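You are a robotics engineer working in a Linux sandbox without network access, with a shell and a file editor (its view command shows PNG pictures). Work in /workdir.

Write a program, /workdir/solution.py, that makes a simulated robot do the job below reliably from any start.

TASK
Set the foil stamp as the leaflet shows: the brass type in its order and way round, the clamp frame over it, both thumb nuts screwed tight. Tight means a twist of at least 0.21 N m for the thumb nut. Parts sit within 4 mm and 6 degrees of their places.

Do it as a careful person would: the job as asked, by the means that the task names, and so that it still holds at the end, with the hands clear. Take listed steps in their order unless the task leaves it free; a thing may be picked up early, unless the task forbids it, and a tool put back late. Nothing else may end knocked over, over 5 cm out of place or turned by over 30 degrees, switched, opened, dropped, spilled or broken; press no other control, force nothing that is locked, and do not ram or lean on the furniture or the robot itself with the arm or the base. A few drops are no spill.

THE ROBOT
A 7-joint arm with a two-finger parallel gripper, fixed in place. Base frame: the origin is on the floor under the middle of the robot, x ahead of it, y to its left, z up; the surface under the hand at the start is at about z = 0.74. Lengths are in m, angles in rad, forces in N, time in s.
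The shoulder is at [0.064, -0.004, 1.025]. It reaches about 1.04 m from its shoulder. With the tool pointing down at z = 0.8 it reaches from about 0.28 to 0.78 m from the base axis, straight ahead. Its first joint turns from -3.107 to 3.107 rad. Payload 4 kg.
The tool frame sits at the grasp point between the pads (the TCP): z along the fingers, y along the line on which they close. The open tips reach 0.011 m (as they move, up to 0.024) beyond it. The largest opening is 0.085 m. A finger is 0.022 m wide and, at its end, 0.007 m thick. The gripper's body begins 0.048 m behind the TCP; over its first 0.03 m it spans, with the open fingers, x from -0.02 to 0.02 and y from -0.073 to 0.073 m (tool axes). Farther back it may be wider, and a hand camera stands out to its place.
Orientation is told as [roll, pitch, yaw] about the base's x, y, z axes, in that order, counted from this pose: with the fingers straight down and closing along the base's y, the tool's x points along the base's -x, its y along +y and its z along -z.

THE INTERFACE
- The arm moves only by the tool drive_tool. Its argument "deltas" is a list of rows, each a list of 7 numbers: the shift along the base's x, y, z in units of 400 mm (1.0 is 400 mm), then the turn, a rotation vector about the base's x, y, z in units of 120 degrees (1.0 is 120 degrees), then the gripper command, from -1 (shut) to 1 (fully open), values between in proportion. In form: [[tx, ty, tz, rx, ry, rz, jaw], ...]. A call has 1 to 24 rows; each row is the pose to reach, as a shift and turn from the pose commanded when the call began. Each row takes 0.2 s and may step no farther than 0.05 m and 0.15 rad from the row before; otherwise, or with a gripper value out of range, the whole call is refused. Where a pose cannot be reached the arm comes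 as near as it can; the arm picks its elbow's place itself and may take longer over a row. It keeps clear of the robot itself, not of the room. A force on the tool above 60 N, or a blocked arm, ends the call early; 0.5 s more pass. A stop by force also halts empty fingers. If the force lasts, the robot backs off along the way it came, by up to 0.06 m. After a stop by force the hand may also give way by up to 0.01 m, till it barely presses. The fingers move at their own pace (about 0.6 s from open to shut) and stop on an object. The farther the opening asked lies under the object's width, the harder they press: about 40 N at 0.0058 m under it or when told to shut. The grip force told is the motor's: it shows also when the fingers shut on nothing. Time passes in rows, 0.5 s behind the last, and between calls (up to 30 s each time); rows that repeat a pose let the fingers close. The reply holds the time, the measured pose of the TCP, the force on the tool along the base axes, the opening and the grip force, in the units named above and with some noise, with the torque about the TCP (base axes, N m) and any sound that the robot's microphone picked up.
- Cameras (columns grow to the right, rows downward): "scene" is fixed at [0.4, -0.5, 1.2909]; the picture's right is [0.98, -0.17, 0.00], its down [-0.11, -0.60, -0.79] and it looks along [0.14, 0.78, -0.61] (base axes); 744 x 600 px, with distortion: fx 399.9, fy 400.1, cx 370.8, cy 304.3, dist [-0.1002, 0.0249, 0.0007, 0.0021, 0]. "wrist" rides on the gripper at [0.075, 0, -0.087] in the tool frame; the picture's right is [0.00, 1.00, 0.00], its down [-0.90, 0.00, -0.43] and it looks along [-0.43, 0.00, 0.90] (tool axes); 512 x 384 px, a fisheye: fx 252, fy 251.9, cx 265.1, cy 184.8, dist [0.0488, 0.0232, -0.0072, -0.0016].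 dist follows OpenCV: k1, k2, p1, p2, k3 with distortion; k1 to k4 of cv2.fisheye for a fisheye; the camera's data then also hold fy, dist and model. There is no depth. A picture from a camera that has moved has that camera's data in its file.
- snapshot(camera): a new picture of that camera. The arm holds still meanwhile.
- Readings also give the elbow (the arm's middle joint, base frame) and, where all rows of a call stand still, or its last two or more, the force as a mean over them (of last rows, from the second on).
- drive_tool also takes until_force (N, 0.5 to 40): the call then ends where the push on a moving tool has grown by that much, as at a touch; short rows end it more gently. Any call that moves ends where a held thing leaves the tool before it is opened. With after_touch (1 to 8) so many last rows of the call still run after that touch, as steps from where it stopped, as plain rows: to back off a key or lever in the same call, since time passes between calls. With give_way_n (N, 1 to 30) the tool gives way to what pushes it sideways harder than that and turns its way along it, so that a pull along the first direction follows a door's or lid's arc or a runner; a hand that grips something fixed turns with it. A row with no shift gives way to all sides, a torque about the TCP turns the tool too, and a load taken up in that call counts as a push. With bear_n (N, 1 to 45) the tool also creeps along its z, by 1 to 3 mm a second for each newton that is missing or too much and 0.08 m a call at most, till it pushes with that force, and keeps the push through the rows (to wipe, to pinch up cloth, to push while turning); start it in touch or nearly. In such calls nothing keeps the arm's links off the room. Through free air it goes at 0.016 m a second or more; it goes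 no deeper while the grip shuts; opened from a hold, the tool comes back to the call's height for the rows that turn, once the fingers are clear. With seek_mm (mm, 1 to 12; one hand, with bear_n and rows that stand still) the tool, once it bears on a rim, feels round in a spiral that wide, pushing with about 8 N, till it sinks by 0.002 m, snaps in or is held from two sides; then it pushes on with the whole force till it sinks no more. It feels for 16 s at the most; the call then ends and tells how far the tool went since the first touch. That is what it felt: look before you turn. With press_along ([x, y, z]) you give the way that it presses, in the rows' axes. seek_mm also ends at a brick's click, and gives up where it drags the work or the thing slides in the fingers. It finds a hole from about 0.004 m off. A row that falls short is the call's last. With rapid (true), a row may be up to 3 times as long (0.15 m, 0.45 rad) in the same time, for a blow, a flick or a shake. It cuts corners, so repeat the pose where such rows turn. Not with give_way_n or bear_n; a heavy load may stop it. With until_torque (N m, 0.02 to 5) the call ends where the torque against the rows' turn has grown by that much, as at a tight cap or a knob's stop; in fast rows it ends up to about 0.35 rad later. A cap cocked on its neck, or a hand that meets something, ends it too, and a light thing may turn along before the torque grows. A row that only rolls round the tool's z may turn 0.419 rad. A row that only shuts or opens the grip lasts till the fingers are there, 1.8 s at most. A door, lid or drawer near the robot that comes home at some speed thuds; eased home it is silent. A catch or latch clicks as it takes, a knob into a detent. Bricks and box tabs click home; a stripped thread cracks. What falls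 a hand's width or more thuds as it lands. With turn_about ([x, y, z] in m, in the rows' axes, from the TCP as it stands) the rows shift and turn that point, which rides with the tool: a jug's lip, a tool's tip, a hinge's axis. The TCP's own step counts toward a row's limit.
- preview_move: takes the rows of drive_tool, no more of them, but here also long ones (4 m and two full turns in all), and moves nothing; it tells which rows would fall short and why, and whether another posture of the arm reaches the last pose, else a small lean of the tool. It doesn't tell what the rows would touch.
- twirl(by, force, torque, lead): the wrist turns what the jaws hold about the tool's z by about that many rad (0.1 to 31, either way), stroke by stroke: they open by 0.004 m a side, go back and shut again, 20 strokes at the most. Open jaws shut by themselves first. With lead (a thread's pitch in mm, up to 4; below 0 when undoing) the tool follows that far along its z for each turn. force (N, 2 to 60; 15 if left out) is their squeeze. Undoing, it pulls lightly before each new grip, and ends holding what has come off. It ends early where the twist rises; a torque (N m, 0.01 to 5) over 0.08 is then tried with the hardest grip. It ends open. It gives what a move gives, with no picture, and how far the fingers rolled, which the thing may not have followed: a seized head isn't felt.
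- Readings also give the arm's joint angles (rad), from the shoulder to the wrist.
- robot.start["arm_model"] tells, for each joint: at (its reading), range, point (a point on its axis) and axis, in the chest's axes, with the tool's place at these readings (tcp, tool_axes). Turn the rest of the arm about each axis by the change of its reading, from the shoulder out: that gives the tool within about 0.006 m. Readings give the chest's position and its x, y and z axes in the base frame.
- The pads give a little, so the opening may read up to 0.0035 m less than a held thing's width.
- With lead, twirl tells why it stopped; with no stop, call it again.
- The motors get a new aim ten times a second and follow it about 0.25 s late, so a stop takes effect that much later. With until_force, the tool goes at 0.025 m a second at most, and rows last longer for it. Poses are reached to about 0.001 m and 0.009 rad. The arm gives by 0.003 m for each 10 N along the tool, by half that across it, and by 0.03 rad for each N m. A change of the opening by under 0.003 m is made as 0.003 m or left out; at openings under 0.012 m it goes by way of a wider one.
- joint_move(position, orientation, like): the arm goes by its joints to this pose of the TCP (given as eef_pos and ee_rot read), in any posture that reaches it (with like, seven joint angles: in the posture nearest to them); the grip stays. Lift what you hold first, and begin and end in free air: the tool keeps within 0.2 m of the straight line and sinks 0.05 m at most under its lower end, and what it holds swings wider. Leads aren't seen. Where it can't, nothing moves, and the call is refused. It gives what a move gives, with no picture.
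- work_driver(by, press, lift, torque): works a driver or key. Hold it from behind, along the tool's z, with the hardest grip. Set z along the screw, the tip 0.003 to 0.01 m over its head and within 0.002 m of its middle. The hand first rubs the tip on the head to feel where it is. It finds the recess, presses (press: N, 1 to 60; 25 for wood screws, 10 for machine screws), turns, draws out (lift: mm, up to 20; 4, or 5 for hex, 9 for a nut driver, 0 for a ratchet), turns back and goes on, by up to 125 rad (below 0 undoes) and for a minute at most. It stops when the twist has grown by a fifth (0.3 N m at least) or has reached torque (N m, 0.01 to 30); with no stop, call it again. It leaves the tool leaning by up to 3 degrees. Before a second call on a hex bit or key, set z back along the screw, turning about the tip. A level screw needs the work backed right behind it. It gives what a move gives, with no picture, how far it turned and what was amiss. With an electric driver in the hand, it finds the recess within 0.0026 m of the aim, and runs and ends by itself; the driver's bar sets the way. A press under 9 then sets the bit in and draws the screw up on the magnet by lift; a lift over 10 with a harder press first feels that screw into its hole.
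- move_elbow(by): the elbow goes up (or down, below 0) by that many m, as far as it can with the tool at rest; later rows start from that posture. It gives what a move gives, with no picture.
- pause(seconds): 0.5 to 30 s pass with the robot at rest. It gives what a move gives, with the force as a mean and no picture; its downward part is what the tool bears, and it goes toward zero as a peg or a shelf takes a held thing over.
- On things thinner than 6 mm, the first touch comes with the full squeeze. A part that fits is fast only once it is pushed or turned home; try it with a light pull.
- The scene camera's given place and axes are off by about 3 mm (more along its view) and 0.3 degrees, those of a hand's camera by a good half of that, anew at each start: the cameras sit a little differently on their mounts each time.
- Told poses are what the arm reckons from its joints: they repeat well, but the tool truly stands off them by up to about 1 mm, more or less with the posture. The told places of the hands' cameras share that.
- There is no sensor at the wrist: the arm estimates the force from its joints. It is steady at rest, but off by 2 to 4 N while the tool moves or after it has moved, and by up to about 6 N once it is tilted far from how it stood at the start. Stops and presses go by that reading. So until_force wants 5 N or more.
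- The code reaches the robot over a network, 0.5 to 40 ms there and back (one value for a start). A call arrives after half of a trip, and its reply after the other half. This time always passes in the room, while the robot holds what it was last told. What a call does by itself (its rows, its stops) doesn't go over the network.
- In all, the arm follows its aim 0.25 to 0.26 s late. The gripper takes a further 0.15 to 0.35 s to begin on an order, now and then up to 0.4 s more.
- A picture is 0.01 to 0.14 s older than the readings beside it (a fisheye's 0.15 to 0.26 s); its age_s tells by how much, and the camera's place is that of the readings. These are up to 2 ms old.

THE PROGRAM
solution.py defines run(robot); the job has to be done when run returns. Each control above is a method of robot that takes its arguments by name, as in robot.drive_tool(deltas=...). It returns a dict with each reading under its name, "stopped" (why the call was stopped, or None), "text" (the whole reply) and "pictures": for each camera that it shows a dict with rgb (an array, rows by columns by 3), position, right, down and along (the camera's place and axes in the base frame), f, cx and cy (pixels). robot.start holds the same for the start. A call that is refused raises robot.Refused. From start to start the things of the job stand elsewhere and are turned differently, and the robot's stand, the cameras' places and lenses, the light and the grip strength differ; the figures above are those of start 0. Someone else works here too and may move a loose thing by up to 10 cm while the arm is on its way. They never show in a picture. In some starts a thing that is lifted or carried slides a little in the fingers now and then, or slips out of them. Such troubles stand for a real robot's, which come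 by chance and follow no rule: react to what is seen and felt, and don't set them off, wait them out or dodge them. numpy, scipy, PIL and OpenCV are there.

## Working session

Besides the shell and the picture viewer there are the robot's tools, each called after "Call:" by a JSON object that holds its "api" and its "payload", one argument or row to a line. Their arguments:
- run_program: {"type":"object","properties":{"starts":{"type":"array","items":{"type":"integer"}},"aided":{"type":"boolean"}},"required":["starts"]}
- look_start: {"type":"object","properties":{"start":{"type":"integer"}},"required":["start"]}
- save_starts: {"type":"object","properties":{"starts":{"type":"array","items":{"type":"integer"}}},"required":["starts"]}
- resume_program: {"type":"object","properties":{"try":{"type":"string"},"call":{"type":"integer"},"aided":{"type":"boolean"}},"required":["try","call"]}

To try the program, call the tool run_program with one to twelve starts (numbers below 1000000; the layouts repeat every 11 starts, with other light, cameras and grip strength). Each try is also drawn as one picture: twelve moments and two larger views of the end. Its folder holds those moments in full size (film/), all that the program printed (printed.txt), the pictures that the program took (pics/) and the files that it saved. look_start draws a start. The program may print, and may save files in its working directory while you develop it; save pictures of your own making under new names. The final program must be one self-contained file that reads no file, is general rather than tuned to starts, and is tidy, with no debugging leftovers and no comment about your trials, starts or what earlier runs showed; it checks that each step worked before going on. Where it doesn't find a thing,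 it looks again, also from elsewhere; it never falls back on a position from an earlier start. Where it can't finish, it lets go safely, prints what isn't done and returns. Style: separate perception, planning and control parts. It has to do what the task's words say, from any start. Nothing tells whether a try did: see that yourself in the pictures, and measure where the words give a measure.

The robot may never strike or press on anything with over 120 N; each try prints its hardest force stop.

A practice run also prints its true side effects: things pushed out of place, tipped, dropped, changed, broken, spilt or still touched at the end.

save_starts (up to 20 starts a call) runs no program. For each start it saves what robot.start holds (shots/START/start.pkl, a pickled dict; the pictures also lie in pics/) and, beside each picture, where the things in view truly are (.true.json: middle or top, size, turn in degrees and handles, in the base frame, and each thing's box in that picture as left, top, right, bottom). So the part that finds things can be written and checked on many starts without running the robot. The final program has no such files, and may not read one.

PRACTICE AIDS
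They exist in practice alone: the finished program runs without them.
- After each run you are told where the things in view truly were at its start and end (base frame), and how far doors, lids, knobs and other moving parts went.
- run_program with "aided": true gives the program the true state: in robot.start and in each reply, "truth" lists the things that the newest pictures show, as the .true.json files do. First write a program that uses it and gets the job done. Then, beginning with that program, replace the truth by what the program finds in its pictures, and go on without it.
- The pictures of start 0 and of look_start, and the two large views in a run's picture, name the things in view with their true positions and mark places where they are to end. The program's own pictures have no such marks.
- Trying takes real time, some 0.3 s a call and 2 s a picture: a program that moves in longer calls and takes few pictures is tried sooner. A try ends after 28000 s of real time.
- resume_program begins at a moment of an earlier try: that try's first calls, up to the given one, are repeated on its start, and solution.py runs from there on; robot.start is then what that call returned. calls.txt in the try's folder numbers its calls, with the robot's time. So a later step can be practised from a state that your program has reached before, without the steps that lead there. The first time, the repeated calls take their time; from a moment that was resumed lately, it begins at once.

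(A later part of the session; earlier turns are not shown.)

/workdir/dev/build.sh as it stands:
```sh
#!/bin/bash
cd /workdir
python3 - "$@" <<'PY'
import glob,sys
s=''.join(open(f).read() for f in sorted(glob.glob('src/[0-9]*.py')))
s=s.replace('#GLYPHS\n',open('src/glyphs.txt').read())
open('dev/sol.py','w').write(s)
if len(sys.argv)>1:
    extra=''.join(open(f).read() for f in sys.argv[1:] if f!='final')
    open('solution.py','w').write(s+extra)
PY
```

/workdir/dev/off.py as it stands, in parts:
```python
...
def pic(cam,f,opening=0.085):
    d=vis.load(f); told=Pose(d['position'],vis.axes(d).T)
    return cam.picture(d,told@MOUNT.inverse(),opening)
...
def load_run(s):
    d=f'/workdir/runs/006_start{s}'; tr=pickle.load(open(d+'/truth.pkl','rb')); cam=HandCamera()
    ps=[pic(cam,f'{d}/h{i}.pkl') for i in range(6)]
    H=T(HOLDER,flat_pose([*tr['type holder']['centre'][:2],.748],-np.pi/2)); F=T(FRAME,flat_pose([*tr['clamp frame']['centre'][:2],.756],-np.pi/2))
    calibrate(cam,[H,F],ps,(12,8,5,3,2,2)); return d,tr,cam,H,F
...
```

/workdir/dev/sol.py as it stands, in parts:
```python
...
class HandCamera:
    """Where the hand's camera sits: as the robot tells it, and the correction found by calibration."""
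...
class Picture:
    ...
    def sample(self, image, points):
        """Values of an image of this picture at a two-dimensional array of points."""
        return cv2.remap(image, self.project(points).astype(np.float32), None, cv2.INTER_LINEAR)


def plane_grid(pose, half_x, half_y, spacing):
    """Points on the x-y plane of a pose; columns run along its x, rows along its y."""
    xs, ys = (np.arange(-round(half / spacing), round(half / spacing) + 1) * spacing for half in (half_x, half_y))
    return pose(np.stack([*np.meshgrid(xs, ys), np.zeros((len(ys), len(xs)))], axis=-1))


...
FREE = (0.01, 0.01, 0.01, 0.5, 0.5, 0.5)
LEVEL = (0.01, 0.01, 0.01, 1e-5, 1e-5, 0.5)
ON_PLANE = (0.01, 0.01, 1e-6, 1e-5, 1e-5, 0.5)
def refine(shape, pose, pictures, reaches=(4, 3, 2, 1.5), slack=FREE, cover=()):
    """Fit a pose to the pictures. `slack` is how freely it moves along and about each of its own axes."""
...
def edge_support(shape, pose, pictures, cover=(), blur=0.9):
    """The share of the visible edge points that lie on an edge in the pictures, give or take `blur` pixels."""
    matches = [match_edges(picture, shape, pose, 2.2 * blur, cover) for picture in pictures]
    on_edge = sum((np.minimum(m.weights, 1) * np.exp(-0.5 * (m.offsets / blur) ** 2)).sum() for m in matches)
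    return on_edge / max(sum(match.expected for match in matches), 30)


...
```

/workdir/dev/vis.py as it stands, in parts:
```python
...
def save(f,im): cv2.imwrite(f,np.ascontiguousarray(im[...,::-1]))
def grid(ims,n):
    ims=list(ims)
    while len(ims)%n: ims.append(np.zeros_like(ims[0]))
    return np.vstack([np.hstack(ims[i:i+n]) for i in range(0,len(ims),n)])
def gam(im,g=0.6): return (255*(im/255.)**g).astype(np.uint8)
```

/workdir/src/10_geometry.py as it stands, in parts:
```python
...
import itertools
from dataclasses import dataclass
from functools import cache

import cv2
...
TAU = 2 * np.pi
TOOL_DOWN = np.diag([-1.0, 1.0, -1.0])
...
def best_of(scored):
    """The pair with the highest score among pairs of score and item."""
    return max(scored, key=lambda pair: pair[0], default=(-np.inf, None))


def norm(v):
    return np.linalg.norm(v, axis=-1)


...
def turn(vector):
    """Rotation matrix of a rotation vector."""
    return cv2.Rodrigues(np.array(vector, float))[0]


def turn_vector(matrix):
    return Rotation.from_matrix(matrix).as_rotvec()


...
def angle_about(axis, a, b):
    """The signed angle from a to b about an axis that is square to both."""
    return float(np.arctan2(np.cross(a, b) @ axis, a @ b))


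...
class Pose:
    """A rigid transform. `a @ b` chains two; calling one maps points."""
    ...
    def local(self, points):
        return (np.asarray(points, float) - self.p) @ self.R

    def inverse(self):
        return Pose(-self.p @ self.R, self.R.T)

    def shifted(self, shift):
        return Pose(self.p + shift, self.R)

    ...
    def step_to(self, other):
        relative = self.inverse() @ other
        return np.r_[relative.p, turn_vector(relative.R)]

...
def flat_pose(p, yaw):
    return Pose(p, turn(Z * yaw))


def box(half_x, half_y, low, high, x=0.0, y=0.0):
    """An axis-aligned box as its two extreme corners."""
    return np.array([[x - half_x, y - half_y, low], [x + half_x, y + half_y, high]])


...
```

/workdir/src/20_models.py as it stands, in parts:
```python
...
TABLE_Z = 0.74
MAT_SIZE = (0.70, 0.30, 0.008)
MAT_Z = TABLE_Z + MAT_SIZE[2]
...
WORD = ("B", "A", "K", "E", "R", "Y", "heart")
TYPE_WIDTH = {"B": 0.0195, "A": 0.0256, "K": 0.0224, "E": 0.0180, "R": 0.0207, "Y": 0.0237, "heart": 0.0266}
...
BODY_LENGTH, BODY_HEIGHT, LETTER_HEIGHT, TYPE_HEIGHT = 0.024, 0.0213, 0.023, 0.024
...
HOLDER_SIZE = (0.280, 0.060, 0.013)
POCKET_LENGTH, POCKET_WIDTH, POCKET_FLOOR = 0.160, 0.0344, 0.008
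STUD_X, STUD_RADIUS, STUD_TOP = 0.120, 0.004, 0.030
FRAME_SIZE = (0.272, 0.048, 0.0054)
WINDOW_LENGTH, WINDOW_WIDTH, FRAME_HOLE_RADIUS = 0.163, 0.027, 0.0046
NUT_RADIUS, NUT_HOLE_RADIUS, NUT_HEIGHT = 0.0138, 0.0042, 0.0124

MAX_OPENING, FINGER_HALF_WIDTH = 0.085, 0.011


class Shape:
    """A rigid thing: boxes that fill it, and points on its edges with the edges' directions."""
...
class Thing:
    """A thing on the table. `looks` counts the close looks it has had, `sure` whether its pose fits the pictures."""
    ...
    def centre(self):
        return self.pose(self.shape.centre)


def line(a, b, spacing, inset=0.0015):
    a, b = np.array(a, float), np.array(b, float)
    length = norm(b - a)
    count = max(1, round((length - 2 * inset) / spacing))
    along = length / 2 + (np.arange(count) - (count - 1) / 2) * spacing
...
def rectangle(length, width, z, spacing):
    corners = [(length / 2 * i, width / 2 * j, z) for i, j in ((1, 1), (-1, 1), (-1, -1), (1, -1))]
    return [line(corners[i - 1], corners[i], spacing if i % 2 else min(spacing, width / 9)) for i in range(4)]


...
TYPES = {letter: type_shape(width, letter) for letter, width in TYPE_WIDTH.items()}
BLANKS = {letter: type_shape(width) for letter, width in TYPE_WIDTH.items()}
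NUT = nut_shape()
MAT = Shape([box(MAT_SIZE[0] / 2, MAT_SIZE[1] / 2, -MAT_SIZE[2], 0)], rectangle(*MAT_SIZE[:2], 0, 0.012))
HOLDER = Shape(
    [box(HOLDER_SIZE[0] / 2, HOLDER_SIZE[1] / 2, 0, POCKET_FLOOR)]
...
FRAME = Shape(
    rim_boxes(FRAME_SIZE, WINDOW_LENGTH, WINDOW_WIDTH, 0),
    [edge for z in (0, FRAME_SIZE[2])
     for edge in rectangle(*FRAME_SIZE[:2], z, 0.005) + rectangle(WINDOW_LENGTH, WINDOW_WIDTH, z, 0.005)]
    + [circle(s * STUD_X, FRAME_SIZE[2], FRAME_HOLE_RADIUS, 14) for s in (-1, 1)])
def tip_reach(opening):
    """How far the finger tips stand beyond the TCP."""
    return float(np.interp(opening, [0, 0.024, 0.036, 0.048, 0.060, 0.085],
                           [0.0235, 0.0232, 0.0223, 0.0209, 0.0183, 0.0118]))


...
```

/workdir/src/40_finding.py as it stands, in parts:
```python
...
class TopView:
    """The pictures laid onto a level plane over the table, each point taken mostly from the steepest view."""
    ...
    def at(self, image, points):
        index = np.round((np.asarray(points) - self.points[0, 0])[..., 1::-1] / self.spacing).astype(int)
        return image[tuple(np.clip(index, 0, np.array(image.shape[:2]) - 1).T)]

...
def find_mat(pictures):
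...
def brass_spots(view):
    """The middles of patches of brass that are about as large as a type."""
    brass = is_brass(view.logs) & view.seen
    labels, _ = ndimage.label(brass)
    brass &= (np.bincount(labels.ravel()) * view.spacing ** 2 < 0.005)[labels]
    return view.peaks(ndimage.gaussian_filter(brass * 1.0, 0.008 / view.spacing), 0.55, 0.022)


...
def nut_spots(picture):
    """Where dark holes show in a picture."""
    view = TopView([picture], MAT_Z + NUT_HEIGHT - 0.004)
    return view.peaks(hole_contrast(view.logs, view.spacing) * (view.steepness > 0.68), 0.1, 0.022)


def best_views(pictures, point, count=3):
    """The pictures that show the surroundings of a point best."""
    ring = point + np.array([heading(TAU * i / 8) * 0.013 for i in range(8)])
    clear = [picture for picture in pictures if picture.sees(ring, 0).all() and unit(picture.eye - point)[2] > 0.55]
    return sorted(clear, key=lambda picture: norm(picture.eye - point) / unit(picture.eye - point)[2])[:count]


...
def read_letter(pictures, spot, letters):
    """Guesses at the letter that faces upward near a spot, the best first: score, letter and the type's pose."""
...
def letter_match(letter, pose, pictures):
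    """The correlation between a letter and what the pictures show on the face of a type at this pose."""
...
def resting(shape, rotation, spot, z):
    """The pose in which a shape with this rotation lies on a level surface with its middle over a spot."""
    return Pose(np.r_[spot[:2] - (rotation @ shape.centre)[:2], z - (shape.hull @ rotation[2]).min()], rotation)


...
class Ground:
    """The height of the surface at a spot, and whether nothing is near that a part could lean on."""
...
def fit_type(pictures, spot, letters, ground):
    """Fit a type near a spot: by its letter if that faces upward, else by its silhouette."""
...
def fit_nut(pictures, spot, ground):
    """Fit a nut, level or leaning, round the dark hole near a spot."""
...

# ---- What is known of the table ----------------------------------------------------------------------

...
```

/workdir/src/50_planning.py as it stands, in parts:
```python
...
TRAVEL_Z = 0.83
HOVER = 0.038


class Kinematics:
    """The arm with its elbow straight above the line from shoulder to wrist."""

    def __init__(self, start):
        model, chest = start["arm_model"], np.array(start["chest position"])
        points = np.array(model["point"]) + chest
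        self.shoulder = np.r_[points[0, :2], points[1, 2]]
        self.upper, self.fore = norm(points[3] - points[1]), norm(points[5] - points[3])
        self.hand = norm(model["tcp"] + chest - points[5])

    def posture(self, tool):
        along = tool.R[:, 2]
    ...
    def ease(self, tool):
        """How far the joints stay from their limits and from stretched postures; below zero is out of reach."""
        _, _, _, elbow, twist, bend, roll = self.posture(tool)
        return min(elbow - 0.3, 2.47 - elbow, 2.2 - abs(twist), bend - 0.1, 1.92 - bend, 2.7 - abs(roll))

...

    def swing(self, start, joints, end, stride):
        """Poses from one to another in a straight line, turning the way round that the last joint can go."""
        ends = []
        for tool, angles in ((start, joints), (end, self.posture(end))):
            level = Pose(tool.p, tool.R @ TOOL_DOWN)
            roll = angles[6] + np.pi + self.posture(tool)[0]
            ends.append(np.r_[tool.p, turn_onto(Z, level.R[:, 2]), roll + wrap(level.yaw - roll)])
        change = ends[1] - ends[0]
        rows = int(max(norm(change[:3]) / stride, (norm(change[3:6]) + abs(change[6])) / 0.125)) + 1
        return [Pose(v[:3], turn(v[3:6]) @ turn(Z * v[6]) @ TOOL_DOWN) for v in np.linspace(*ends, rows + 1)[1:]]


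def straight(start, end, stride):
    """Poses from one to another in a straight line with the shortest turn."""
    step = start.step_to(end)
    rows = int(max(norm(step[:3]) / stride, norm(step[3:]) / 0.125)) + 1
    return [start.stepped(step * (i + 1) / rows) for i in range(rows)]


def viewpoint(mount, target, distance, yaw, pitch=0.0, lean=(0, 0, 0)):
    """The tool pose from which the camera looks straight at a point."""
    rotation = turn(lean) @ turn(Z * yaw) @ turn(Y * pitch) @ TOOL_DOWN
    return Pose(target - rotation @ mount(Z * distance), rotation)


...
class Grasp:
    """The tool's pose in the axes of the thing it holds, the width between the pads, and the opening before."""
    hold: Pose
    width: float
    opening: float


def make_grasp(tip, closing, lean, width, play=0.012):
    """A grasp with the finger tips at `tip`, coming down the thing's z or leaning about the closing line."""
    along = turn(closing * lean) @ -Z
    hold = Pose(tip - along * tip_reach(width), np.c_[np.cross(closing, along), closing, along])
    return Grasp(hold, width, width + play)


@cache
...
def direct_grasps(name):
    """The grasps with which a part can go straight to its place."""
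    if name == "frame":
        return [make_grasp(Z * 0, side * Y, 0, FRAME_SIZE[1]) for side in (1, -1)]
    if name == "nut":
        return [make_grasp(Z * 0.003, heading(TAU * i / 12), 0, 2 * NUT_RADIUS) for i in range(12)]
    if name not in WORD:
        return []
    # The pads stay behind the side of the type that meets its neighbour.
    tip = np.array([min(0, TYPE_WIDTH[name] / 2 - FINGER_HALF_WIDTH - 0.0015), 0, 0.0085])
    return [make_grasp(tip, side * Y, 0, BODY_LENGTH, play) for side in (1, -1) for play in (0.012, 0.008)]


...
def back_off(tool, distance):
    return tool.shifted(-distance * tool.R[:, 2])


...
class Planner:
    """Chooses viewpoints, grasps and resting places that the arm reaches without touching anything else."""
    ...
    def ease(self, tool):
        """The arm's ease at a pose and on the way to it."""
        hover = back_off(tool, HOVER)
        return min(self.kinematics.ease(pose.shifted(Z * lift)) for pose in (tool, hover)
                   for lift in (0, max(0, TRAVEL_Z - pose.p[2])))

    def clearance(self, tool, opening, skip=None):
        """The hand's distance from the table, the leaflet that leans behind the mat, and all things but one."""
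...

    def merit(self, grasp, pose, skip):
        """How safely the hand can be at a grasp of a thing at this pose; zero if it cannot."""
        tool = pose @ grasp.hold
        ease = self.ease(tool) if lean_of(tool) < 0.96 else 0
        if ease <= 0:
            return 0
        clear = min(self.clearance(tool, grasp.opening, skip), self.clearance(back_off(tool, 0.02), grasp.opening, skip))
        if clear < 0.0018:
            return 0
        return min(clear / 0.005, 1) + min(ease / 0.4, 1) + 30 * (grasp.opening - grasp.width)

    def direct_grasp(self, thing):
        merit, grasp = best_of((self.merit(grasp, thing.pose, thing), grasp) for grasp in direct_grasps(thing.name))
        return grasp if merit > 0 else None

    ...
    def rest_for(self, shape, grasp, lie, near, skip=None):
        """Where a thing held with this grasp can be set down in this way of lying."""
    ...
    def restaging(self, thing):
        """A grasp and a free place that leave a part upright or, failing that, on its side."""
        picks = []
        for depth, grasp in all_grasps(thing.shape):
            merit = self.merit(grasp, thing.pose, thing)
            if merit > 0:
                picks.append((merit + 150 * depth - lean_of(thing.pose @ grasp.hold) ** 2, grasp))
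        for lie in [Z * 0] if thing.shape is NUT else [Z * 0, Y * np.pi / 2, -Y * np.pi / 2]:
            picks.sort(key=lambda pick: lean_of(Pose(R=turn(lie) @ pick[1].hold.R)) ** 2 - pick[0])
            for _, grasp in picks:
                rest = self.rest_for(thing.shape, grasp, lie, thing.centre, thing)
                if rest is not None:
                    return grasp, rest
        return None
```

```bash
cd /workdir && cat > src/70_control.py <<'E'
# ======================================================================================================
# Control
# ======================================================================================================

class Mishap(Exception):
    """A step did not go as planned."""


class Arm:
    """Moves of the arm and the gripper. Every move starts from the measured pose."""

    def __init__(self, robot):
        self.robot, self.reading = robot, robot.start
        self.kinematics, self.camera = Kinematics(robot.start), HandCamera()
        self.opening = MAX_OPENING
        self.camera.picture(robot.start["pictures"]["wrist"], self.pose, self.gap)

    @property
    def pose(self):
        return Pose(self.reading["eef_pos"], Rotation.from_euler("xyz", self.reading["ee_rot"]).as_matrix() @ TOOL_DOWN)

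    @property
    def gap(self):
        return self.reading["finger_gap"]

    @property
    def joints(self):
        return self.reading["joint angles"]

    def call(self, control, **arguments):
        try:
            return getattr(self.robot, control)(**arguments)
        except self.robot.Refused as refusal:
            raise Mishap(f"{control} was refused: {refusal}") from refusal

    def picture(self):
        return self.camera.picture(self.call("snapshot", camera="wrist")["pictures"]["wrist"], self.pose, self.gap)

    def drive(self, path, **options):
        """Run through the poses, a row each. Tells whether it went on to the end without a stop."""
        origin, jaw = self.pose, 2 * min(self.opening / MAX_OPENING, 1) - 1
        for first in range(0, len(path), 16):
            part = path[first:first + 16]
            rows = [[*(pose.p - origin.p) / 0.4, *turn_vector(pose.R @ origin.R.T) / np.radians(120), jaw] for pose in part]
            self.reading = self.call("drive_tool", deltas=np.array(rows).tolist(), **options)
            if self.reading["stopped"]:
                return False
            origin = part[-1]
            if norm(self.pose.p - origin.p) > 0.015:
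                break
        return True

    def line(self, target, stride=0.02, **options):
        return self.drive(straight(self.pose, target, stride), **options)

    def shift(self, shift, stride=0.02, **options):
        return self.line(self.pose.shifted(shift), stride, **options)

    def set_opening(self, opening):
        self.opening = opening
        self.drive([self.pose])

    def is_at(self, target):
        step = self.pose.step_to(target)
        return norm(step[:3]) < 0.004 and norm(step[3:]) < 0.04

    def rise(self, height=TRAVEL_Z):
        self.shift(Z * max(height - self.pose.p[2], 0))

    def unfold(self, target):
        """By the joints to a pose high above the table, into the posture with the elbow up."""
        self.rise(target.p[2] - 0.04)
        angles = Rotation.from_matrix(target.R @ TOOL_DOWN).as_euler("xyz")
        self.reading = self.call("joint_move", position=target.p.tolist(), orientation=angles.tolist(),
                                 like=self.kinematics.posture(target).tolist())

    def travel(self, target, stride=0.04):
        """Up to a safe height, across, and down to the target."""
        for again in (False, True):
            if again:
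                self.unfold(self.kinematics.home(target.p))
            start = self.pose
            height = max(start.p[2], target.p[2], TRAVEL_Z)
            above_start, above_target = (pose.shifted(Z * (height - pose.p[2])) for pose in (start, target))
            across = self.kinematics.swing(above_start, self.joints, above_target, stride)
            if not self.drive(straight(start, above_start, 0.03) + across + straight(above_target, target, 0.03)):
                raise Mishap(f"the arm was stopped on its way ({self.reading['stopped']})")
            if abs(self.joints[2]) > 0.6:
                self.reading = self.call("move_elbow", by=0.1)
            if self.is_at(target):
                return
        raise Mishap("the arm does not reach a pose")

    def settle(self, target, back, tolerance=0.0003):
        """Close in on a pose, each time from the same side, so that the joints' friction acts alike."""
        for _ in range(4):
            if not self.drive([target.shifted(back)] * 2 + [target.shifted(back / 2), target, target]):
                raise Mishap(f"the arm was stopped while lining up ({self.reading['stopped']})")
            step = target.step_to(self.pose)
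            if norm(step[:2]) < tolerance and abs(step[5]) < 0.003:
                break

    def lower(self, target, force=6):
        """Down to a pose and a little beyond, until it touches. Tells how far above the pose it came to rest."""
        if self.pose.p[2] < target.p[2] + 0.009 or self.line(target.shifted(Z * 0.007), until_force=force):
            self.line(target.shifted(-Z * 0.004), 0.002, until_force=force)
        return self.pose.p[2] - target.p[2]

    def feel_in(self, target):
        """From resting on a rim, feel round for the opening. Tells how far above the pose it ends."""
        self.drive([self.pose] * 3, bear_n=6, seek_mm=2)
        return self.pose.p[2] - target.p[2]

    def twirl(self, angle, torque):
        """Turn a nut clockwise with the fingers. Tells how far they rolled and whether the twist was reached."""
        self.reading = self.call("twirl", by=angle, force=15, torque=torque, lead=1000 * THREAD_PITCH)
        self.opening = self.gap
        return self.reading["fingers rolled"], "twist" in (self.reading["stopped"] or "")


E
cat > src/80_job.py <<'E'
# ======================================================================================================
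# The job
# ======================================================================================================

class Job:
    """Always does the next thing that is missing, so that after a mishap it can look again and carry on."""

    def __init__(self, robot):
        self.arm = Arm(robot)
        self.scene = Scene()
        self.planner = Planner(self.arm.kinematics, self.arm.camera, self.scene)
        self.surveys = itertools.cycle(SURVEYS)
        self.held, self.grasp = None, None
        self.tight = []

    def missing(self):
        """What is still to do, in order, as pairs of a description and the step that does it."""
        steps = [] if self.scene.holder.sure else [("the holder is not found", self.find_holder)]
        steps += [(f"type {letter} is not set", partial(self.set_type, letter)) for letter in self.scene.unset_letters]
        steps += [] if self.scene.has("frame") else [("the clamp frame is not on", self.set_frame)]
        return steps + [("a thumb nut is not tight", partial(self.set_nut, stud))
                        for stud in (STUD_X, -STUD_X) if stud not in self.tight]

    def run(self):
        mishaps = 0
        while self.missing() and mishaps < 16:
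            try:
                self.free_hand()
                self.missing()[0][1]()
            except Mishap as mishap:
                mishaps += 1
                print(f"Trouble: {mishap}.")
        for last_step in (self.free_hand, self.free_hand, partial(self.arm.rise, 0.95)):
            with suppress(Mishap):
                last_step()
        for description, _ in self.missing():
            print(f"Not done: {description}.")
        if not self.missing():
            print("The stamp is set and both thumb nuts are tight.")

    # ---- Looking -------------------------------------------------------------------------------------

    def pictures_from(self, tools):
        pictures = []
        for tool in tools:
            self.arm.travel(tool)
            pictures.append(self.arm.picture())
        return pictures

    def look_at(self, point, distance=0.15, skew=0.0):
        return self.pictures_from(self.planner.views(point, distance, skew, self.arm.joints))

    def survey(self):
        """Pictures of the whole table, each time from other places."""
        tools = next(self.surveys)
        self.arm.opening = MAX_OPENING
        self.arm.unfold(tools[0])
        return self.pictures_from(tools)

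    def find_holder(self):
        """Find mat and holder, calibrate the camera on them, and note what lies about."""
        overview = self.survey()
        if not self.scene.find_fixtures(overview):
            raise Mishap("the mat or the holder is not to be seen")
        close = self.pictures_from(self.planner.holder_views())
        self.scene.calibrate(self.arm.camera, close)
        self.scene.update(overview + close)

    def search(self):
        self.scene.loose.clear()
        pictures = self.survey()
        self.scene.find_frame(pictures)
        self.scene.update(pictures)

    def examine(self, thing):
        """Take close pictures of a loose part, and fit it and its neighbours to them."""
        self.arm.opening = MAX_OPENING
        pictures = self.look_at(thing.centre, 0.2 if thing.name == "frame" else 0.15, 0.3 * thing.looks)
        thing.looks += 1
        self.scene.inspect(thing, pictures)

    # ---- Taking up and putting down ------------------------------------------------------------------

    def fetch(self, name):
        """Take up a part, held so that it can go straight to its place."""
        for _ in range(16):
            thing = self.scene.in_the_way() or self.scene.likeliest(name)
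            if thing is None:
                self.search()
            elif not thing.sure:
                self.examine(thing)
            else:
                grasp = self.planner.direct_grasp(thing) if thing.name == name else None
                if grasp is None:
                    self.restage(thing)
                elif self.pick(thing, grasp):
                    return
        raise Mishap(f"the part '{name}' was not found or not taken up")

    def pick(self, thing, grasp):
        """Check from just above that the part still lies there, grip it and lift it."""
        arm = self.arm
        arm.opening = grasp.opening
        arm.travel(back_off(thing.pose @ grasp.hold, HOVER))
        if not self.scene.confirm(thing, arm.picture()) or not self.planner.merit(grasp, thing.pose, thing):
            return False
        tool = thing.pose @ grasp.hold
        arm.line(back_off(tool, 0.028))
        arm.line(tool, until_force=8)
        thing.sure, thing.looks = False, 0
        if norm(arm.pose.p - tool.p) > 0.0025:
            arm.line(back_off(tool, HOVER))
            raise Mishap("the fingers touched something on their way to a part")
        arm.set_opening(0)
        if abs(arm.gap - grasp.width) > 0.003:
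            arm.set_opening(grasp.opening)
            arm.line(back_off(tool, HOVER))
            raise Mishap("the fingers did not close on the part as expected")
        self.scene.loose.remove(thing)
        self.held, self.grasp = thing, grasp.taken(thing, tool.local(arm.pose.p))
        arm.shift(Z * 0.012, 0.006)
        self.check_grip()
        return True

    def check_grip(self):
        if abs(self.arm.gap - self.grasp.width) > 0.004:
            raise Mishap("the part has left the fingers")

    def look_in_hand(self):
        """Update how the part sits in the fingers. Returns the picture and the part as it is now."""
        self.check_grip()
        picture = self.arm.picture()
        hold = fit_in_hand(self.held.shape, self.grasp.hold, picture)
        if hold is None:
            raise Mishap("the part does not show in the fingers as expected")
        self.grasp = replace(self.grasp, hold=hold)
        return picture, Thing(self.held.name, self.held.shape, picture.tool @ hold.inverse())

    def let_go(self):
        """Open and draw back. The part counts as loose until a picture shows it in its place."""
        thing, self.held = self.held, None
        thing.pose = self.arm.pose @ self.grasp.hold.inverse()
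        self.scene.loose.append(thing)
        self.arm.set_opening(self.grasp.width + 0.008)
        self.arm.line(back_off(self.arm.pose, 0.032), 0.012)
        return thing

    def put_down(self, rest):
        self.arm.travel((rest @ self.grasp.hold).shifted(Z * 0.02), 0.03)
        with suppress(Mishap):
            self.look_in_hand()
        self.check_grip()
        self.arm.lower(rest @ self.grasp.hold)
        self.let_go()

    def restage(self, thing):
        """Move a part to a free place on the mat, upright if possible, or move a neighbour that is in the way."""
        for one in [thing] + self.scene.neighbours(thing):
            if not one.sure:
                return self.examine(one)
            plan = self.planner.restaging(one)
            if plan is not None:
                grasp, rest = plan
                return self.put_down(rest) if self.pick(one, grasp) else None
        thing.sure = False
        raise Mishap("there is no safe way to grip a part")

    def free_hand(self):
        """After a mishap: put down what is still held, or note where it was lost."""
        if self.held is None:
            return
        self.arm.set_opening(0)
        if abs(self.arm.gap - self.grasp.width) < 0.008:
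            self.grasp = replace(self.grasp, width=self.arm.gap)
            self.put_down(self.planner.spare_place(self.held, self.grasp, self.arm.pose.p))
        else:
            self.held.pose = resting(self.held.shape, self.held.pose.R, self.arm.pose.p, MAT_Z)
            self.scene.loose.append(self.held)
            self.held = None
            self.arm.rise()

    # ---- Fitting the parts ---------------------------------------------------------------------------

    def tool_for(self, place):
        """The tool's pose when the held part is at a place on the holder."""
        return self.scene.holder.pose @ place @ self.grasp.hold

    def sight_holder(self):
        """One picture tells how the part sits in the fingers and where the holder is."""
        picture, part = self.look_in_hand()
        if not self.scene.track_holder([picture], [part]):
            raise Mishap("the holder is not where it was")

    def line_up(self, place, height):
        self.arm.settle(self.tool_for(place).shifted(Z * height), self.scene.holder.pose.R @ (-0.004, 0, 0.006))

    def sink(self, place, height, tolerance):
        """Lower the held part from this height into its place, feeling for the opening if it rests on a rim."""
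        self.line_up(place, height)
        short = self.arm.lower(self.tool_for(place))
        self.check_grip()
        if short > tolerance and self.arm.feel_in(self.tool_for(place)) > tolerance:
            self.arm.rise()
            raise Mishap(f"the part '{self.held.name}' does not go into its place")

    def set_type(self, letter):
        arm, scene = self.arm, self.scene
        self.fetch(letter)
        entry, packed = self.planner.slot(letter)
        arm.travel(self.tool_for(entry).shifted(Z * 0.028), 0.03)
        for height in (0.026, 0.007):
            self.sight_holder()
            if not self.planner.can_place(self.tool_for(entry), self.grasp):
                raise Mishap("the type has slid too far in the fingers")
            if height > 0.02:
                self.line_up(entry, height)
                if not arm.line(self.tool_for(entry).shifted(Z * 0.008), 0.004, until_force=6):
                    raise Mishap("the type touched something above the holder")
        self.sink(entry, 0.007, 0.0025)
        if letter != WORD[-1]:
            arm.shift(Z * 0.0015)
            arm.shift(scene.holder.pose.R @ (packed.p - entry.p + 0.0015 * X), 0.001, until_force=5)
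        thing = self.let_go()
        scene.add_fitted(thing, packed)
        self.verify([arm.picture()], [letter])

    def set_frame(self):
        arm, scene = self.arm, self.scene
        self.verify(self.pictures_from(self.planner.row_views()), WORD)
        self.fetch("frame")
        place = self.planner.frame_place(self.grasp)
        arm.travel(self.tool_for(place.shifted((0, -0.055, 0.026))), 0.02)
        self.sight_holder()
        arm.travel(self.tool_for(place).shifted(Z * 0.026), 0.02)
        self.look_in_hand()
        self.sink(place, 0.021, 0.004)
        scene.add_fitted(self.let_go(), place)
        self.verify(self.pictures_from(self.planner.row_views()), ["frame"])

    def set_nut(self, stud):
        arm, scene = self.arm, self.scene
        if scene.nut_on(stud) is None:
            self.fetch("nut")
            place = self.planner.nut_place(stud, self.grasp)
            arm.travel(self.tool_for(place).shifted(Z * 0.022), 0.03)
            self.sight_holder()
            self.sink(place, 0.008, 0.002)
            thing, self.held = self.held, None
            scene.loose.append(thing)
            scene.add_fitted(thing, place)
        else:
            arm.opening = 2 * NUT_RADIUS + 0.014
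            arm.travel(self.planner.nut_grip(stud, scene.nut_on(stud).pose.p[2]).shifted(Z * HOVER))
        reached = self.screw_down(stud)
        arm.rise()
        if not scene.measure_nut(stud, self.look_at(scene.holder.pose((stud, 0, STUD_TOP)))) or not reached:
            raise Mishap("the thumb nut is not down tight")
        self.tight.append(stud)

    def screw_down(self, stud):
        """Run the nut down until the twist has risen twice in a row, then nip it up."""
        height, stops = self.scene.nut_on(stud).pose.p[2], 0
        for _ in range(9):
            if self.arm.opening:
                self.arm.line(self.planner.nut_grip(stud, height, self.arm.pose), 0.008, until_force=8)
            if stops == 2:
                self.arm.twirl(0.8, 2 * TIGHT_TWIST)
                return True
            rolled, stopped = self.arm.twirl(12, 1.5 * TIGHT_TWIST)
            height = max(NUT_SEAT, height - rolled / TAU * THREAD_PITCH)
            stops = stops + 1 if stopped else 0
        return False

    def verify(self, pictures, names):
        """Check in pictures that fitted parts sit in their places."""
        if not self.scene.track_holder(pictures):
            raise Mishap("the holder is not where it was")
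        for name in names:
            if not self.scene.measure_fitted(name, pictures):
                raise Mishap(f"the part '{name}' does not sit in its place")


def run(robot):
    Job(robot).run()
E
python3 - <<'E'
import re
p='/workdir/src/10_geometry.py'; s=open(p).read()
s=s.replace("from dataclasses import dataclass\nfrom functools import cache\n","from contextlib import suppress\nfrom dataclasses import dataclass, replace\nfrom functools import cache, partial\n")
open(p,'w').write(s)

p='/workdir/src/20_models.py'; s=open(p).read()
s=s.replace("""NUT_RADIUS, NUT_HOLE_RADIUS, NUT_HEIGHT = 0.0138, 0.0042, 0.0124
""","""NUT_RADIUS, NUT_HOLE_RADIUS, NUT_HEIGHT = 0.0138, 0.0042, 0.0124
THREAD_PITCH, TIGHT_TWIST = 0.00125, 0.21
# The heights of a nut's underside on the holder: where it meets the thread, and down on the frame.
NUT_START, NUT_SEAT = STUD_TOP - 0.0045, HOLDER_SIZE[2] + FRAME_SIZE[2]
""")
s+='''def packed_place(letter):
    """A type's place on the holder, with the row pushed up against the pocket's +x end."""
    before = sum(TYPE_WIDTH[other] for other in WORD[:WORD.index(letter)])
    return Pose((POCKET_LENGTH / 2 - before - TYPE_WIDTH[letter] / 2, 0, POCKET_FLOOR))


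'''
open(p,'w').write(s)

p='/workdir/src/40_finding.py'; s=open(p).read()
i=s.index("# ---- What is known of the table")
s=s[:i]+'''def fit_in_hand(shape, hold, picture):
    """A hold corrected by a picture. Between the pads a part can only slide, and swing about the closing line."""
    closing = np.abs(hold.R[:, 1]) > 0.9
    slack = np.r_[np.where(closing, 0.0003, 0.002), np.where(closing, 0.05, 0.004)]

    def fit(slide, sag, swing):
        start = picture.tool @ Pose((slide, 0, 0.018 + sag), turn(Y * swing)) @ Pose(-0.018 * Z) @ hold.inverse()
        pose = refine(shape, start, [picture], (5, 3, 2, 1.5), slack)
        return edge_support(shape, pose, [picture]), pose

    support, pose = fit(0, 0, 0)
    if support < 0.55:
        slides = itertools.product((-0.006, -0.003, 0, 0.003, 0.006), (0, 0.005), (-0.3, -0.1, 0.1, 0.3))
        support, pose = best_of([(support + 0.05, pose)] + [fit(*slide) for slide in slides])
    return pose.inverse() @ picture.tool if support > 0.35 else None


# ---- What is known of the table ----------------------------------------------------------------------

class Scene:
    """The mat and the holder, the parts that lie about, and the parts fitted, by their poses on the holder."""

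    def __init__(self):
        self.mat, self.holder = Thing("mat", MAT, Pose()), Thing("holder", HOLDER, Pose())
        self.loose, self.fitted, self.frame_rests = [], [], []

    @property
    def fitted_things(self):
        return [Thing(part.name, part.shape, self.holder.pose @ part.pose) for part in self.fitted]

    @property
    def things(self):
        return [self.mat, self.holder] + self.frame_rests + self.loose + self.fitted_things

    @property
    def unset_letters(self):
        return [letter for letter in WORD if not self.has(letter)]

    def has(self, name):
        return any(part.name == name for part in self.fitted)

    def nut_on(self, stud):
        return next((part for part in self.fitted if part.name == "nut" and part.pose.p[0] * stud > 0), None)

    def beyond_mat(self, point):
        """How far a point lies outside the mat's outline, below zero on the mat."""
        return (np.abs(self.mat.pose.local(point)[..., :2]) - np.array(MAT_SIZE[:2]) / 2).max(axis=-1)

    def ground(self, point):
        beyond = self.beyond_mat(point)
        props = [self.holder] + self.frame_rests + [thing for thing in self.loose if thing.name == "frame"]
        near = any(thing.covers(point, 0.026) for thing in props)
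        return Ground(MAT_Z if beyond < 0 else TABLE_Z, not near and not -0.006 < beyond < 0.028)

    @property
    def small_parts(self):
        """The loose types and nuts, without the spots in which repeated looks showed none."""
        return [thing for thing in self.loose if thing.name != "frame" and (thing.sure or thing.looks < 3)]

    def likeliest(self, name):
        """The loose part that is most likely the one with this name."""
        known = [thing for thing in self.loose if thing.name == name and (thing.sure or thing.looks < 3)]
        if known or name not in WORD:
            return min(known, key=lambda thing: (not thing.sure, thing.looks), default=None)
        unread = [thing for thing in self.small_parts if thing.name == "brass" or thing.name in WORD and not thing.sure]
        return min(unread, key=lambda thing: (thing.name != "brass", not thing.sure, thing.looks), default=None)

    def in_the_way(self):
        """A loose part that lies on the holder."""
        return next((thing for thing in self.small_parts if self.holder.covers(thing.centre, 0.002)), None)

    def neighbours(self, thing):
        near = [other for other in self.small_parts if other is not thing and thing.covers(other.centre, 0.06)]
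        return sorted(near, key=lambda other: norm(other.centre - thing.centre))

    # ---- Reading pictures ----------------------------------------------------------------------------

    def find_fixtures(self, pictures):
        mat, holder = find_mat(pictures), find_holder(pictures)
        if mat is None or holder is None:
            return False
        self.mat.pose, self.holder.pose = mat.pose, holder.pose
        self.find_frame(pictures)
        return True

    def find_frame(self, pictures):
        self.loose = [thing for thing in self.loose if thing.name != "frame"]
        frame = None if self.has("frame") else find_frame(pictures)
        if frame is not None:
            self.loose.append(frame)

    def calibrate(self, camera, pictures):
        frames = [thing for thing in self.loose if thing.name == "frame"]
        calibrate(camera, [self.holder] + frames, pictures, (12, 8, 5, 3, 2, 2))
        self.holder.sure = edge_support(HOLDER, self.holder.pose, pictures, self.fitted_things + frames) > 0.4
        for frame in frames:
            frame.sure = edge_support(FRAME, frame.pose, pictures) > 0.4
            if frame.sure and not self.frame_rests:
                self.frame_rests = [Thing("rest", REST, frame.pose @ Pose(X * x)) for x in (-REST_X, REST_X)]

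    def is_taken(self, spot, radius, skip=None):
        """Whether a type or nut other than the one to skip is known near a spot."""
        return any(thing is not skip and thing.name != "frame" and norm((thing.centre - spot)[:2]) < radius
                   for thing in self.loose + self.fitted_things)

    def could_be_new(self, kind, spot):
        """Whether a spot lies in the work area and is not explained by something already known."""
        if self.beyond_mat(spot) > 0.24 or self.mat.pose.local(spot)[1] > MAT_SIZE[1] / 2 + 0.02:
            return False
        holed = [thing for thing in self.things if thing.name in ("frame", "holder") and kind == "nut"]
        if any(norm(np.abs(thing.pose.local(spot)[:2]) - (STUD_X, 0)) < 0.012 for thing in holed):
            return False
        return not self.is_taken(spot, 0.021) and (kind == "nut" or bool(self.unset_letters))

    def update(self, pictures):
        """Forget the small parts that the pictures show to be gone, and note those that are new."""
        view = TopView(pictures, MAT_Z + TYPE_HEIGHT / 2)
        spots = [("brass", spot) for spot in brass_spots(view)]
        spots += [("nut", spot) for picture in pictures for spot in nut_spots(picture)]
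        in_sight = ndimage.minimum_filter(view.steepness, 15, mode="constant") > 0.78
        self.loose = [thing for thing in self.loose if thing.name == "frame" or not view.at(in_sight, thing.centre)
                      or any((kind == "nut") == (thing.name == "nut") and norm((spot - thing.centre)[:2]) < 0.016
                             for kind, spot in spots)]
        for kind, spot in spots:
            views = best_views(pictures, spot, 1)
            if views and self.could_be_new(kind, spot):
                self.loose.append(self.first_guess(kind, spot, views))

    def first_guess(self, kind, spot, pictures):
        standing = Pose((*spot[:2], self.ground(spot).z))
        if kind == "nut":
            return Thing("nut", NUT, standing)
        score, letter, pose = read_letter(pictures, spot, self.unset_letters)[0]
        if score < 0.65:
            return Thing("brass", BLANKS["heart"], standing)
        return Thing(letter, TYPES[letter], Pose(standing.p + (pose.p - spot) * (0.5, 0.5, 0), pose.R))

    def inspect(self, target, pictures):
        """Fit a loose part, and the small parts round it, to close pictures of it."""
        if target.name == "frame":
            frame = find_frame(pictures)
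            if frame is not None:
                target.pose = refine(FRAME, frame.pose, pictures, (5, 3, 2, 1.5))
                target.sure = edge_support(FRAME, target.pose, pictures) > 0.4
            return
        self.update(pictures)
        for thing in [thing for thing in self.small_parts if norm((thing.centre - target.centre)[:2]) < 0.065]:
            views = best_views(pictures, thing.centre, 4)
            if len(views) < 2:
                continue
            if thing.name == "nut":
                fit = fit_nut(views, thing.centre, self.ground(thing.centre))
            else:
                fit = fit_type(views, thing.centre, self.unset_letters or WORD, self.ground(thing.centre))
            thing.name, thing.sure = fit.name, fit.sure
            if fit.sure:
                thing.shape, thing.pose = fit.shape, fit.pose
                if self.is_taken(fit.centre, 0.012, thing):
                    self.loose.remove(thing)

    def confirm(self, thing, picture):
        """Check and refine the pose of a loose part with a picture from just above it."""
        slack = ON_PLANE if thing.pose.tilt < 0.01 else (0.0005, 0.0005, 0.0005, 0.01, 0.01, 0.01)
        pose = refine(thing.shape, thing.pose, [picture], (4, 3, 2, 1.5), slack)
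        thing.sure = edge_support(thing.shape, pose, [picture]) > 0.35
        if thing.sure and thing.name in WORD:
            thing.sure = letter_match(thing.name, pose, [picture]) > 0.6
        if thing.sure:
            thing.pose = pose
        return thing.sure

    def track_holder(self, pictures, cover=()):
        """Follow small movements of the holder. Tells whether it is still there."""
        cover = list(cover) + self.loose + self.fitted_things
        pose = refine(HOLDER, self.holder.pose, pictures, (5, 3, 2, 1.5), (0.002, 0.01, 1e-6, 1e-5, 1e-5, 0.05), cover)
        self.holder.sure = edge_support(HOLDER, pose, pictures, cover) > 0.35
        if self.holder.sure:
            self.holder.pose = pose
        return self.holder.sure

    def add_fitted(self, thing, place):
        self.loose.remove(thing)
        self.fitted.append(Thing(thing.name, thing.shape, place))

    def take_back(self, parts):
        """Count parts as loose again."""
        self.fitted = [part for part in self.fitted if part not in parts]
        self.loose += [Thing(part.name, part.shape, self.holder.pose @ part.pose) for part in parts]

    def measure_fitted(self, name, pictures):
        """Whether a type or the frame sits in its place. If not, it and all fitted after it count as loose."""
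        index = [part.name for part in self.fitted].index(name)
        part, others = self.fitted[index], self.fitted_things
        expected = others.pop(index).pose
        pose = refine(part.shape, expected, pictures, (4, 3, 2, 1.5), FREE if len(pictures) > 1 else ON_PLANE, others)
        if name == "frame":
            seen, step = edge_support(FRAME, pose, pictures, others) > 0.35, expected.step_to(pose)
        else:
            seen, step = letter_match(name, pose, pictures) > 0.7, (self.holder.pose @ packed_place(name)).step_to(pose)
        if seen and norm(step[:3]) < (0.0038 if name == WORD[-1] else 0.0025) and norm(step[3:]) < 0.08:
            part.pose = flat_pose((*self.holder.pose.local(pose.p)[:2], part.pose.p[2]), part.pose.yaw)
            return True
        self.take_back(self.fitted[index:])
        return False

    def measure_nut(self, stud, pictures):
        """Whether the nut on a stud is down on the frame. If it is not on the stud at all, it counts as loose."""
        nut = self.nut_on(stud)
        poses = [refine(NUT, self.holder.pose @ Pose((stud, 0, z)), pictures, (4, 3, 2, 1.5), LEVEL)
                 for z in np.arange(NUT_SEAT, STUD_TOP, 0.003)]
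        support, pose = best_of((edge_support(NUT, pose, pictures), pose) for pose in poses)
        x, y, z = self.holder.pose.local(pose.p)
        if support < 0.35 or np.hypot(x - stud, y) > 0.003 or z > NUT_START + 0.002:
            self.take_back([nut])
            return False
        nut.pose = Pose((stud, 0, max(z, NUT_SEAT)))
        return z < NUT_SEAT + 0.0015


'''
open(p,'w').write(s)

p='/workdir/src/20_models.py'; s=open(p).read()
s=s.replace('''        return self.pose(self.shape.centre)

''','''        return self.pose(self.shape.centre)

    def covers(self, point, margin):
        """Whether a point lies over the thing's outline, widened by a margin."""
        return bool((np.abs(self.pose.local(point)[:2]) < self.shape.size[:2] / 2 + margin).all())

''')
s=s.replace('''THREAD_PITCH, TIGHT''','''REST_X, REST_SIZE = 0.1, (0.010, 0.060, 0.008)
THREAD_PITCH, TIGHT''')
s=s.replace('''HOLDER = Shape(''','''REST = Shape([box(REST_SIZE[0] / 2, REST_SIZE[1] / 2, -REST_SIZE[2], 0)], rectangle(*REST_SIZE[:2], 0, 0.005))
HOLDER = Shape(''')
open(p,'w').write(s)

p='/workdir/src/50_planning.py'; s=open(p).read()
s=s.replace('''HOVER = 0.038

''','''HOVER = 0.038


def tool_rotation(yaw, pitch=0.0, lean=(0, 0, 0)):
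    return turn(lean) @ turn(Z * yaw) @ turn(Y * pitch) @ TOOL_DOWN


# Rounds of tool poses from which the camera sees the whole work area.
SURVEYS = [[Pose((x, y, z), tool_rotation(quarters * np.pi / 2, pitch)) for y, quarters in stops]
           for x, z, pitch, stops in ((0.52, 0.98, 0.2, ((0.36, -1), (0.12, -1), (0.12, 1), (-0.12, 1), (-0.36, 1))),
                                      (0.58, 0.98, 0.0, ((0.30, 2), (0.10, 2), (-0.10, 2), (-0.30, 2))),
                                      (0.42, 0.95, 0.3, ((0.30, 1), (0.0, 1), (0.0, -1), (-0.30, -1))))]

''')
s=s.replace('''    def swing(self''','''    def home(self, point):
        """An easy pose high above the table, on the way to a point."""
        outward = self.outward(point)
        return Pose((*(self.shoulder + 0.5 * outward)[:2], 0.9), tool_rotation(np.arctan2(outward[1], outward[0]) + np.pi))

    def swing(self''')
s=s.replace("    rotation = turn(lean) @ turn(Z * yaw) @ turn(Y * pitch) @ TOOL_DOWN\n","    rotation = tool_rotation(yaw, pitch, lean)\n")
s=s.replace('''    opening: float

''','''    opening: float

    def taken(self, thing, miss):
        """The grasp once the fingers have closed, `miss` off the aim. They centre the thing between them."""
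        hold = self.hold @ Pose(miss * (1, 0, 1))
        if thing.shape is NUT:
            hold = flat_pose(Z * 0, angle_about(Z, hold.R[:, 1], Y)) @ hold
        return replace(self, hold=hold)

''')
s=s.replace('''        return [make_grasp(Z * 0, side * Y, 0, FRAME_SIZE[1]) for side in (1, -1)]''','''        return [make_grasp(np.array([x, 0, z]), side * Y, 0, FRAME_SIZE[1], play)
                for side in (1, -1) for x, z, play in ((0, 0, 0.012), (0, 0.002, 0.011), (0.025, 0.002, 0.008),
                                                       (-0.025, 0.002, 0.008))]''')
s=s.replace('''    def merit(self''','''    def views(self, point, distance, skew, joints):
        """Poses for close pictures of a point from three sides, the nearest first."""
        rolls = np.array([0.5, 1.0, 1.5]) * np.pi + skew
        tools = [self.view(point, roll, distance) for roll in (rolls if joints[6] < 0 else rolls[::-1])]
        return [tool for tool in tools if tool is not None]

    def holder_views(self):
        """Poses that show the holder from all sides, to calibrate the camera."""
        holder = self.scene.holder.pose
        outward = self.kinematics.outward(holder.p)
        stations = ((-1, 0, 0, 0.06), (-1, 0.3, -0.05, -0.04), (2, 0, -0.04, 0), (1, 0.3, -0.05, 0.04), (1, 0, 0, -0.06),
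                    (0.4, -0.4, -0.04, 0))
        around = flat_pose(holder.p + Z * 0.01, np.arctan2(*(holder.R[1::-1, 1] * np.sign(holder.R[:, 1] @ outward))))
        tools = [viewpoint(self.camera.mount, around((x, y, 0)), 0.16, around.yaw + quarters * np.pi / 2, pitch)
                 for quarters, pitch, x, y in stations]
        return [tool for tool in tools if self.ease(tool) > 0.05]

    def row_views(self):
        """Poses that show the row of types from both ends."""
        holder = self.scene.holder.pose
        return [viewpoint(self.camera.mount, holder((x, 0, 0.02)), 0.17, holder.yaw + (x < 0) * np.pi) for x in (-0.01, 0.01)]

    def slot(self, letter):
        """Where on the holder a type is lowered in, clear of its neighbour, and where it is to end."""
        packed, width = packed_place(letter), TYPE_WIDTH[letter]
        edge = min([POCKET_LENGTH / 2] + [part.pose.p[0] - TYPE_WIDTH[part.name] / 2 for part in self.scene.fitted])
        if letter == WORD[-1]:
            packed = Pose(((edge - POCKET_LENGTH / 2) / 2, 0, POCKET_FLOOR))
            return packed, packed
        return Pose((min(edge - width / 2, packed.p[0]) - 0.0015, 0, POCKET_FLOOR)), packed

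    def can_place(self, tool, grasp):
        return self.ease(tool) > 0 and self.clearance(tool, grasp.width) > 0.0008

    def easiest(self, point, yaws, hold):
        """Of the level places at a point of the holder, the one that the arm reaches best with this hold."""
        places = [flat_pose(point, yaw) for yaw in yaws]
        return max(places, key=lambda place: self.ease(self.scene.holder.pose @ place @ hold))

    def frame_place(self, grasp):
        """The frame's place, the way round that takes no turning."""
        return self.easiest((0, 0, HOLDER_SIZE[2]), (0, np.pi), grasp.hold)

    def nut_place(self, stud, grasp):
        """Where a nut meets the thread, with the camera over the row."""
        return flat_pose((stud, 0, NUT_START), 0 if grasp.hold.R[0, 0] * stud < 0 else np.pi)

    def nut_grip(self, stud, height, tool=None):
        """The tool's pose for turning a nut that is at this height on its stud, rolled like `tool` if given."""
        yaw = self.scene.holder.pose.yaw if tool is None else Pose(R=tool.R @ TOOL_DOWN).yaw
        return Pose(self.scene.holder.pose((stud, 0, height + 0.003 + tip_reach(2 * NUT_RADIUS))), tool_rotation(yaw))

    def spare_place(self, thing, grasp, near):
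        """Where to put down a held part: upright on the mat if possible, else where it came from."""
        rest = None if thing.name == "frame" else self.rest_for(thing.shape, grasp, Z * 0, near)
        return thing.pose if rest is None else rest

    def merit(self''')
s=s.replace('''        """A grasp and a free place that leave a part upright or, failing that, on its side."""
''','''        """A grasp and a free place that leave a part upright or, failing that, on its side."""
        if thing.name == "frame":
            return None
''')
open(p,'w').write(s)
E
dev/build.sh && cat > /tmp/v.py <<'E'
from off import *
ims=[]
for s in (0,3,9):
    d,tr,cam,H,F=load_run(s); ps=[pic(cam,f'{d}/h{i}.pkl') for i in range(6)]
    for x in (-.1,.1):
        g=plane_grid(F.pose@Pose([x,0,0]),.03,.045,.0003); p=ps[2]; ims.append(vis.gam(np.clip(p.sample(p.rgb,g),0,255)))
vis.save('/tmp/a1.png',vis.grid(ims,6))
E
./py /tmp/v.py
```

```text
(no output)
```

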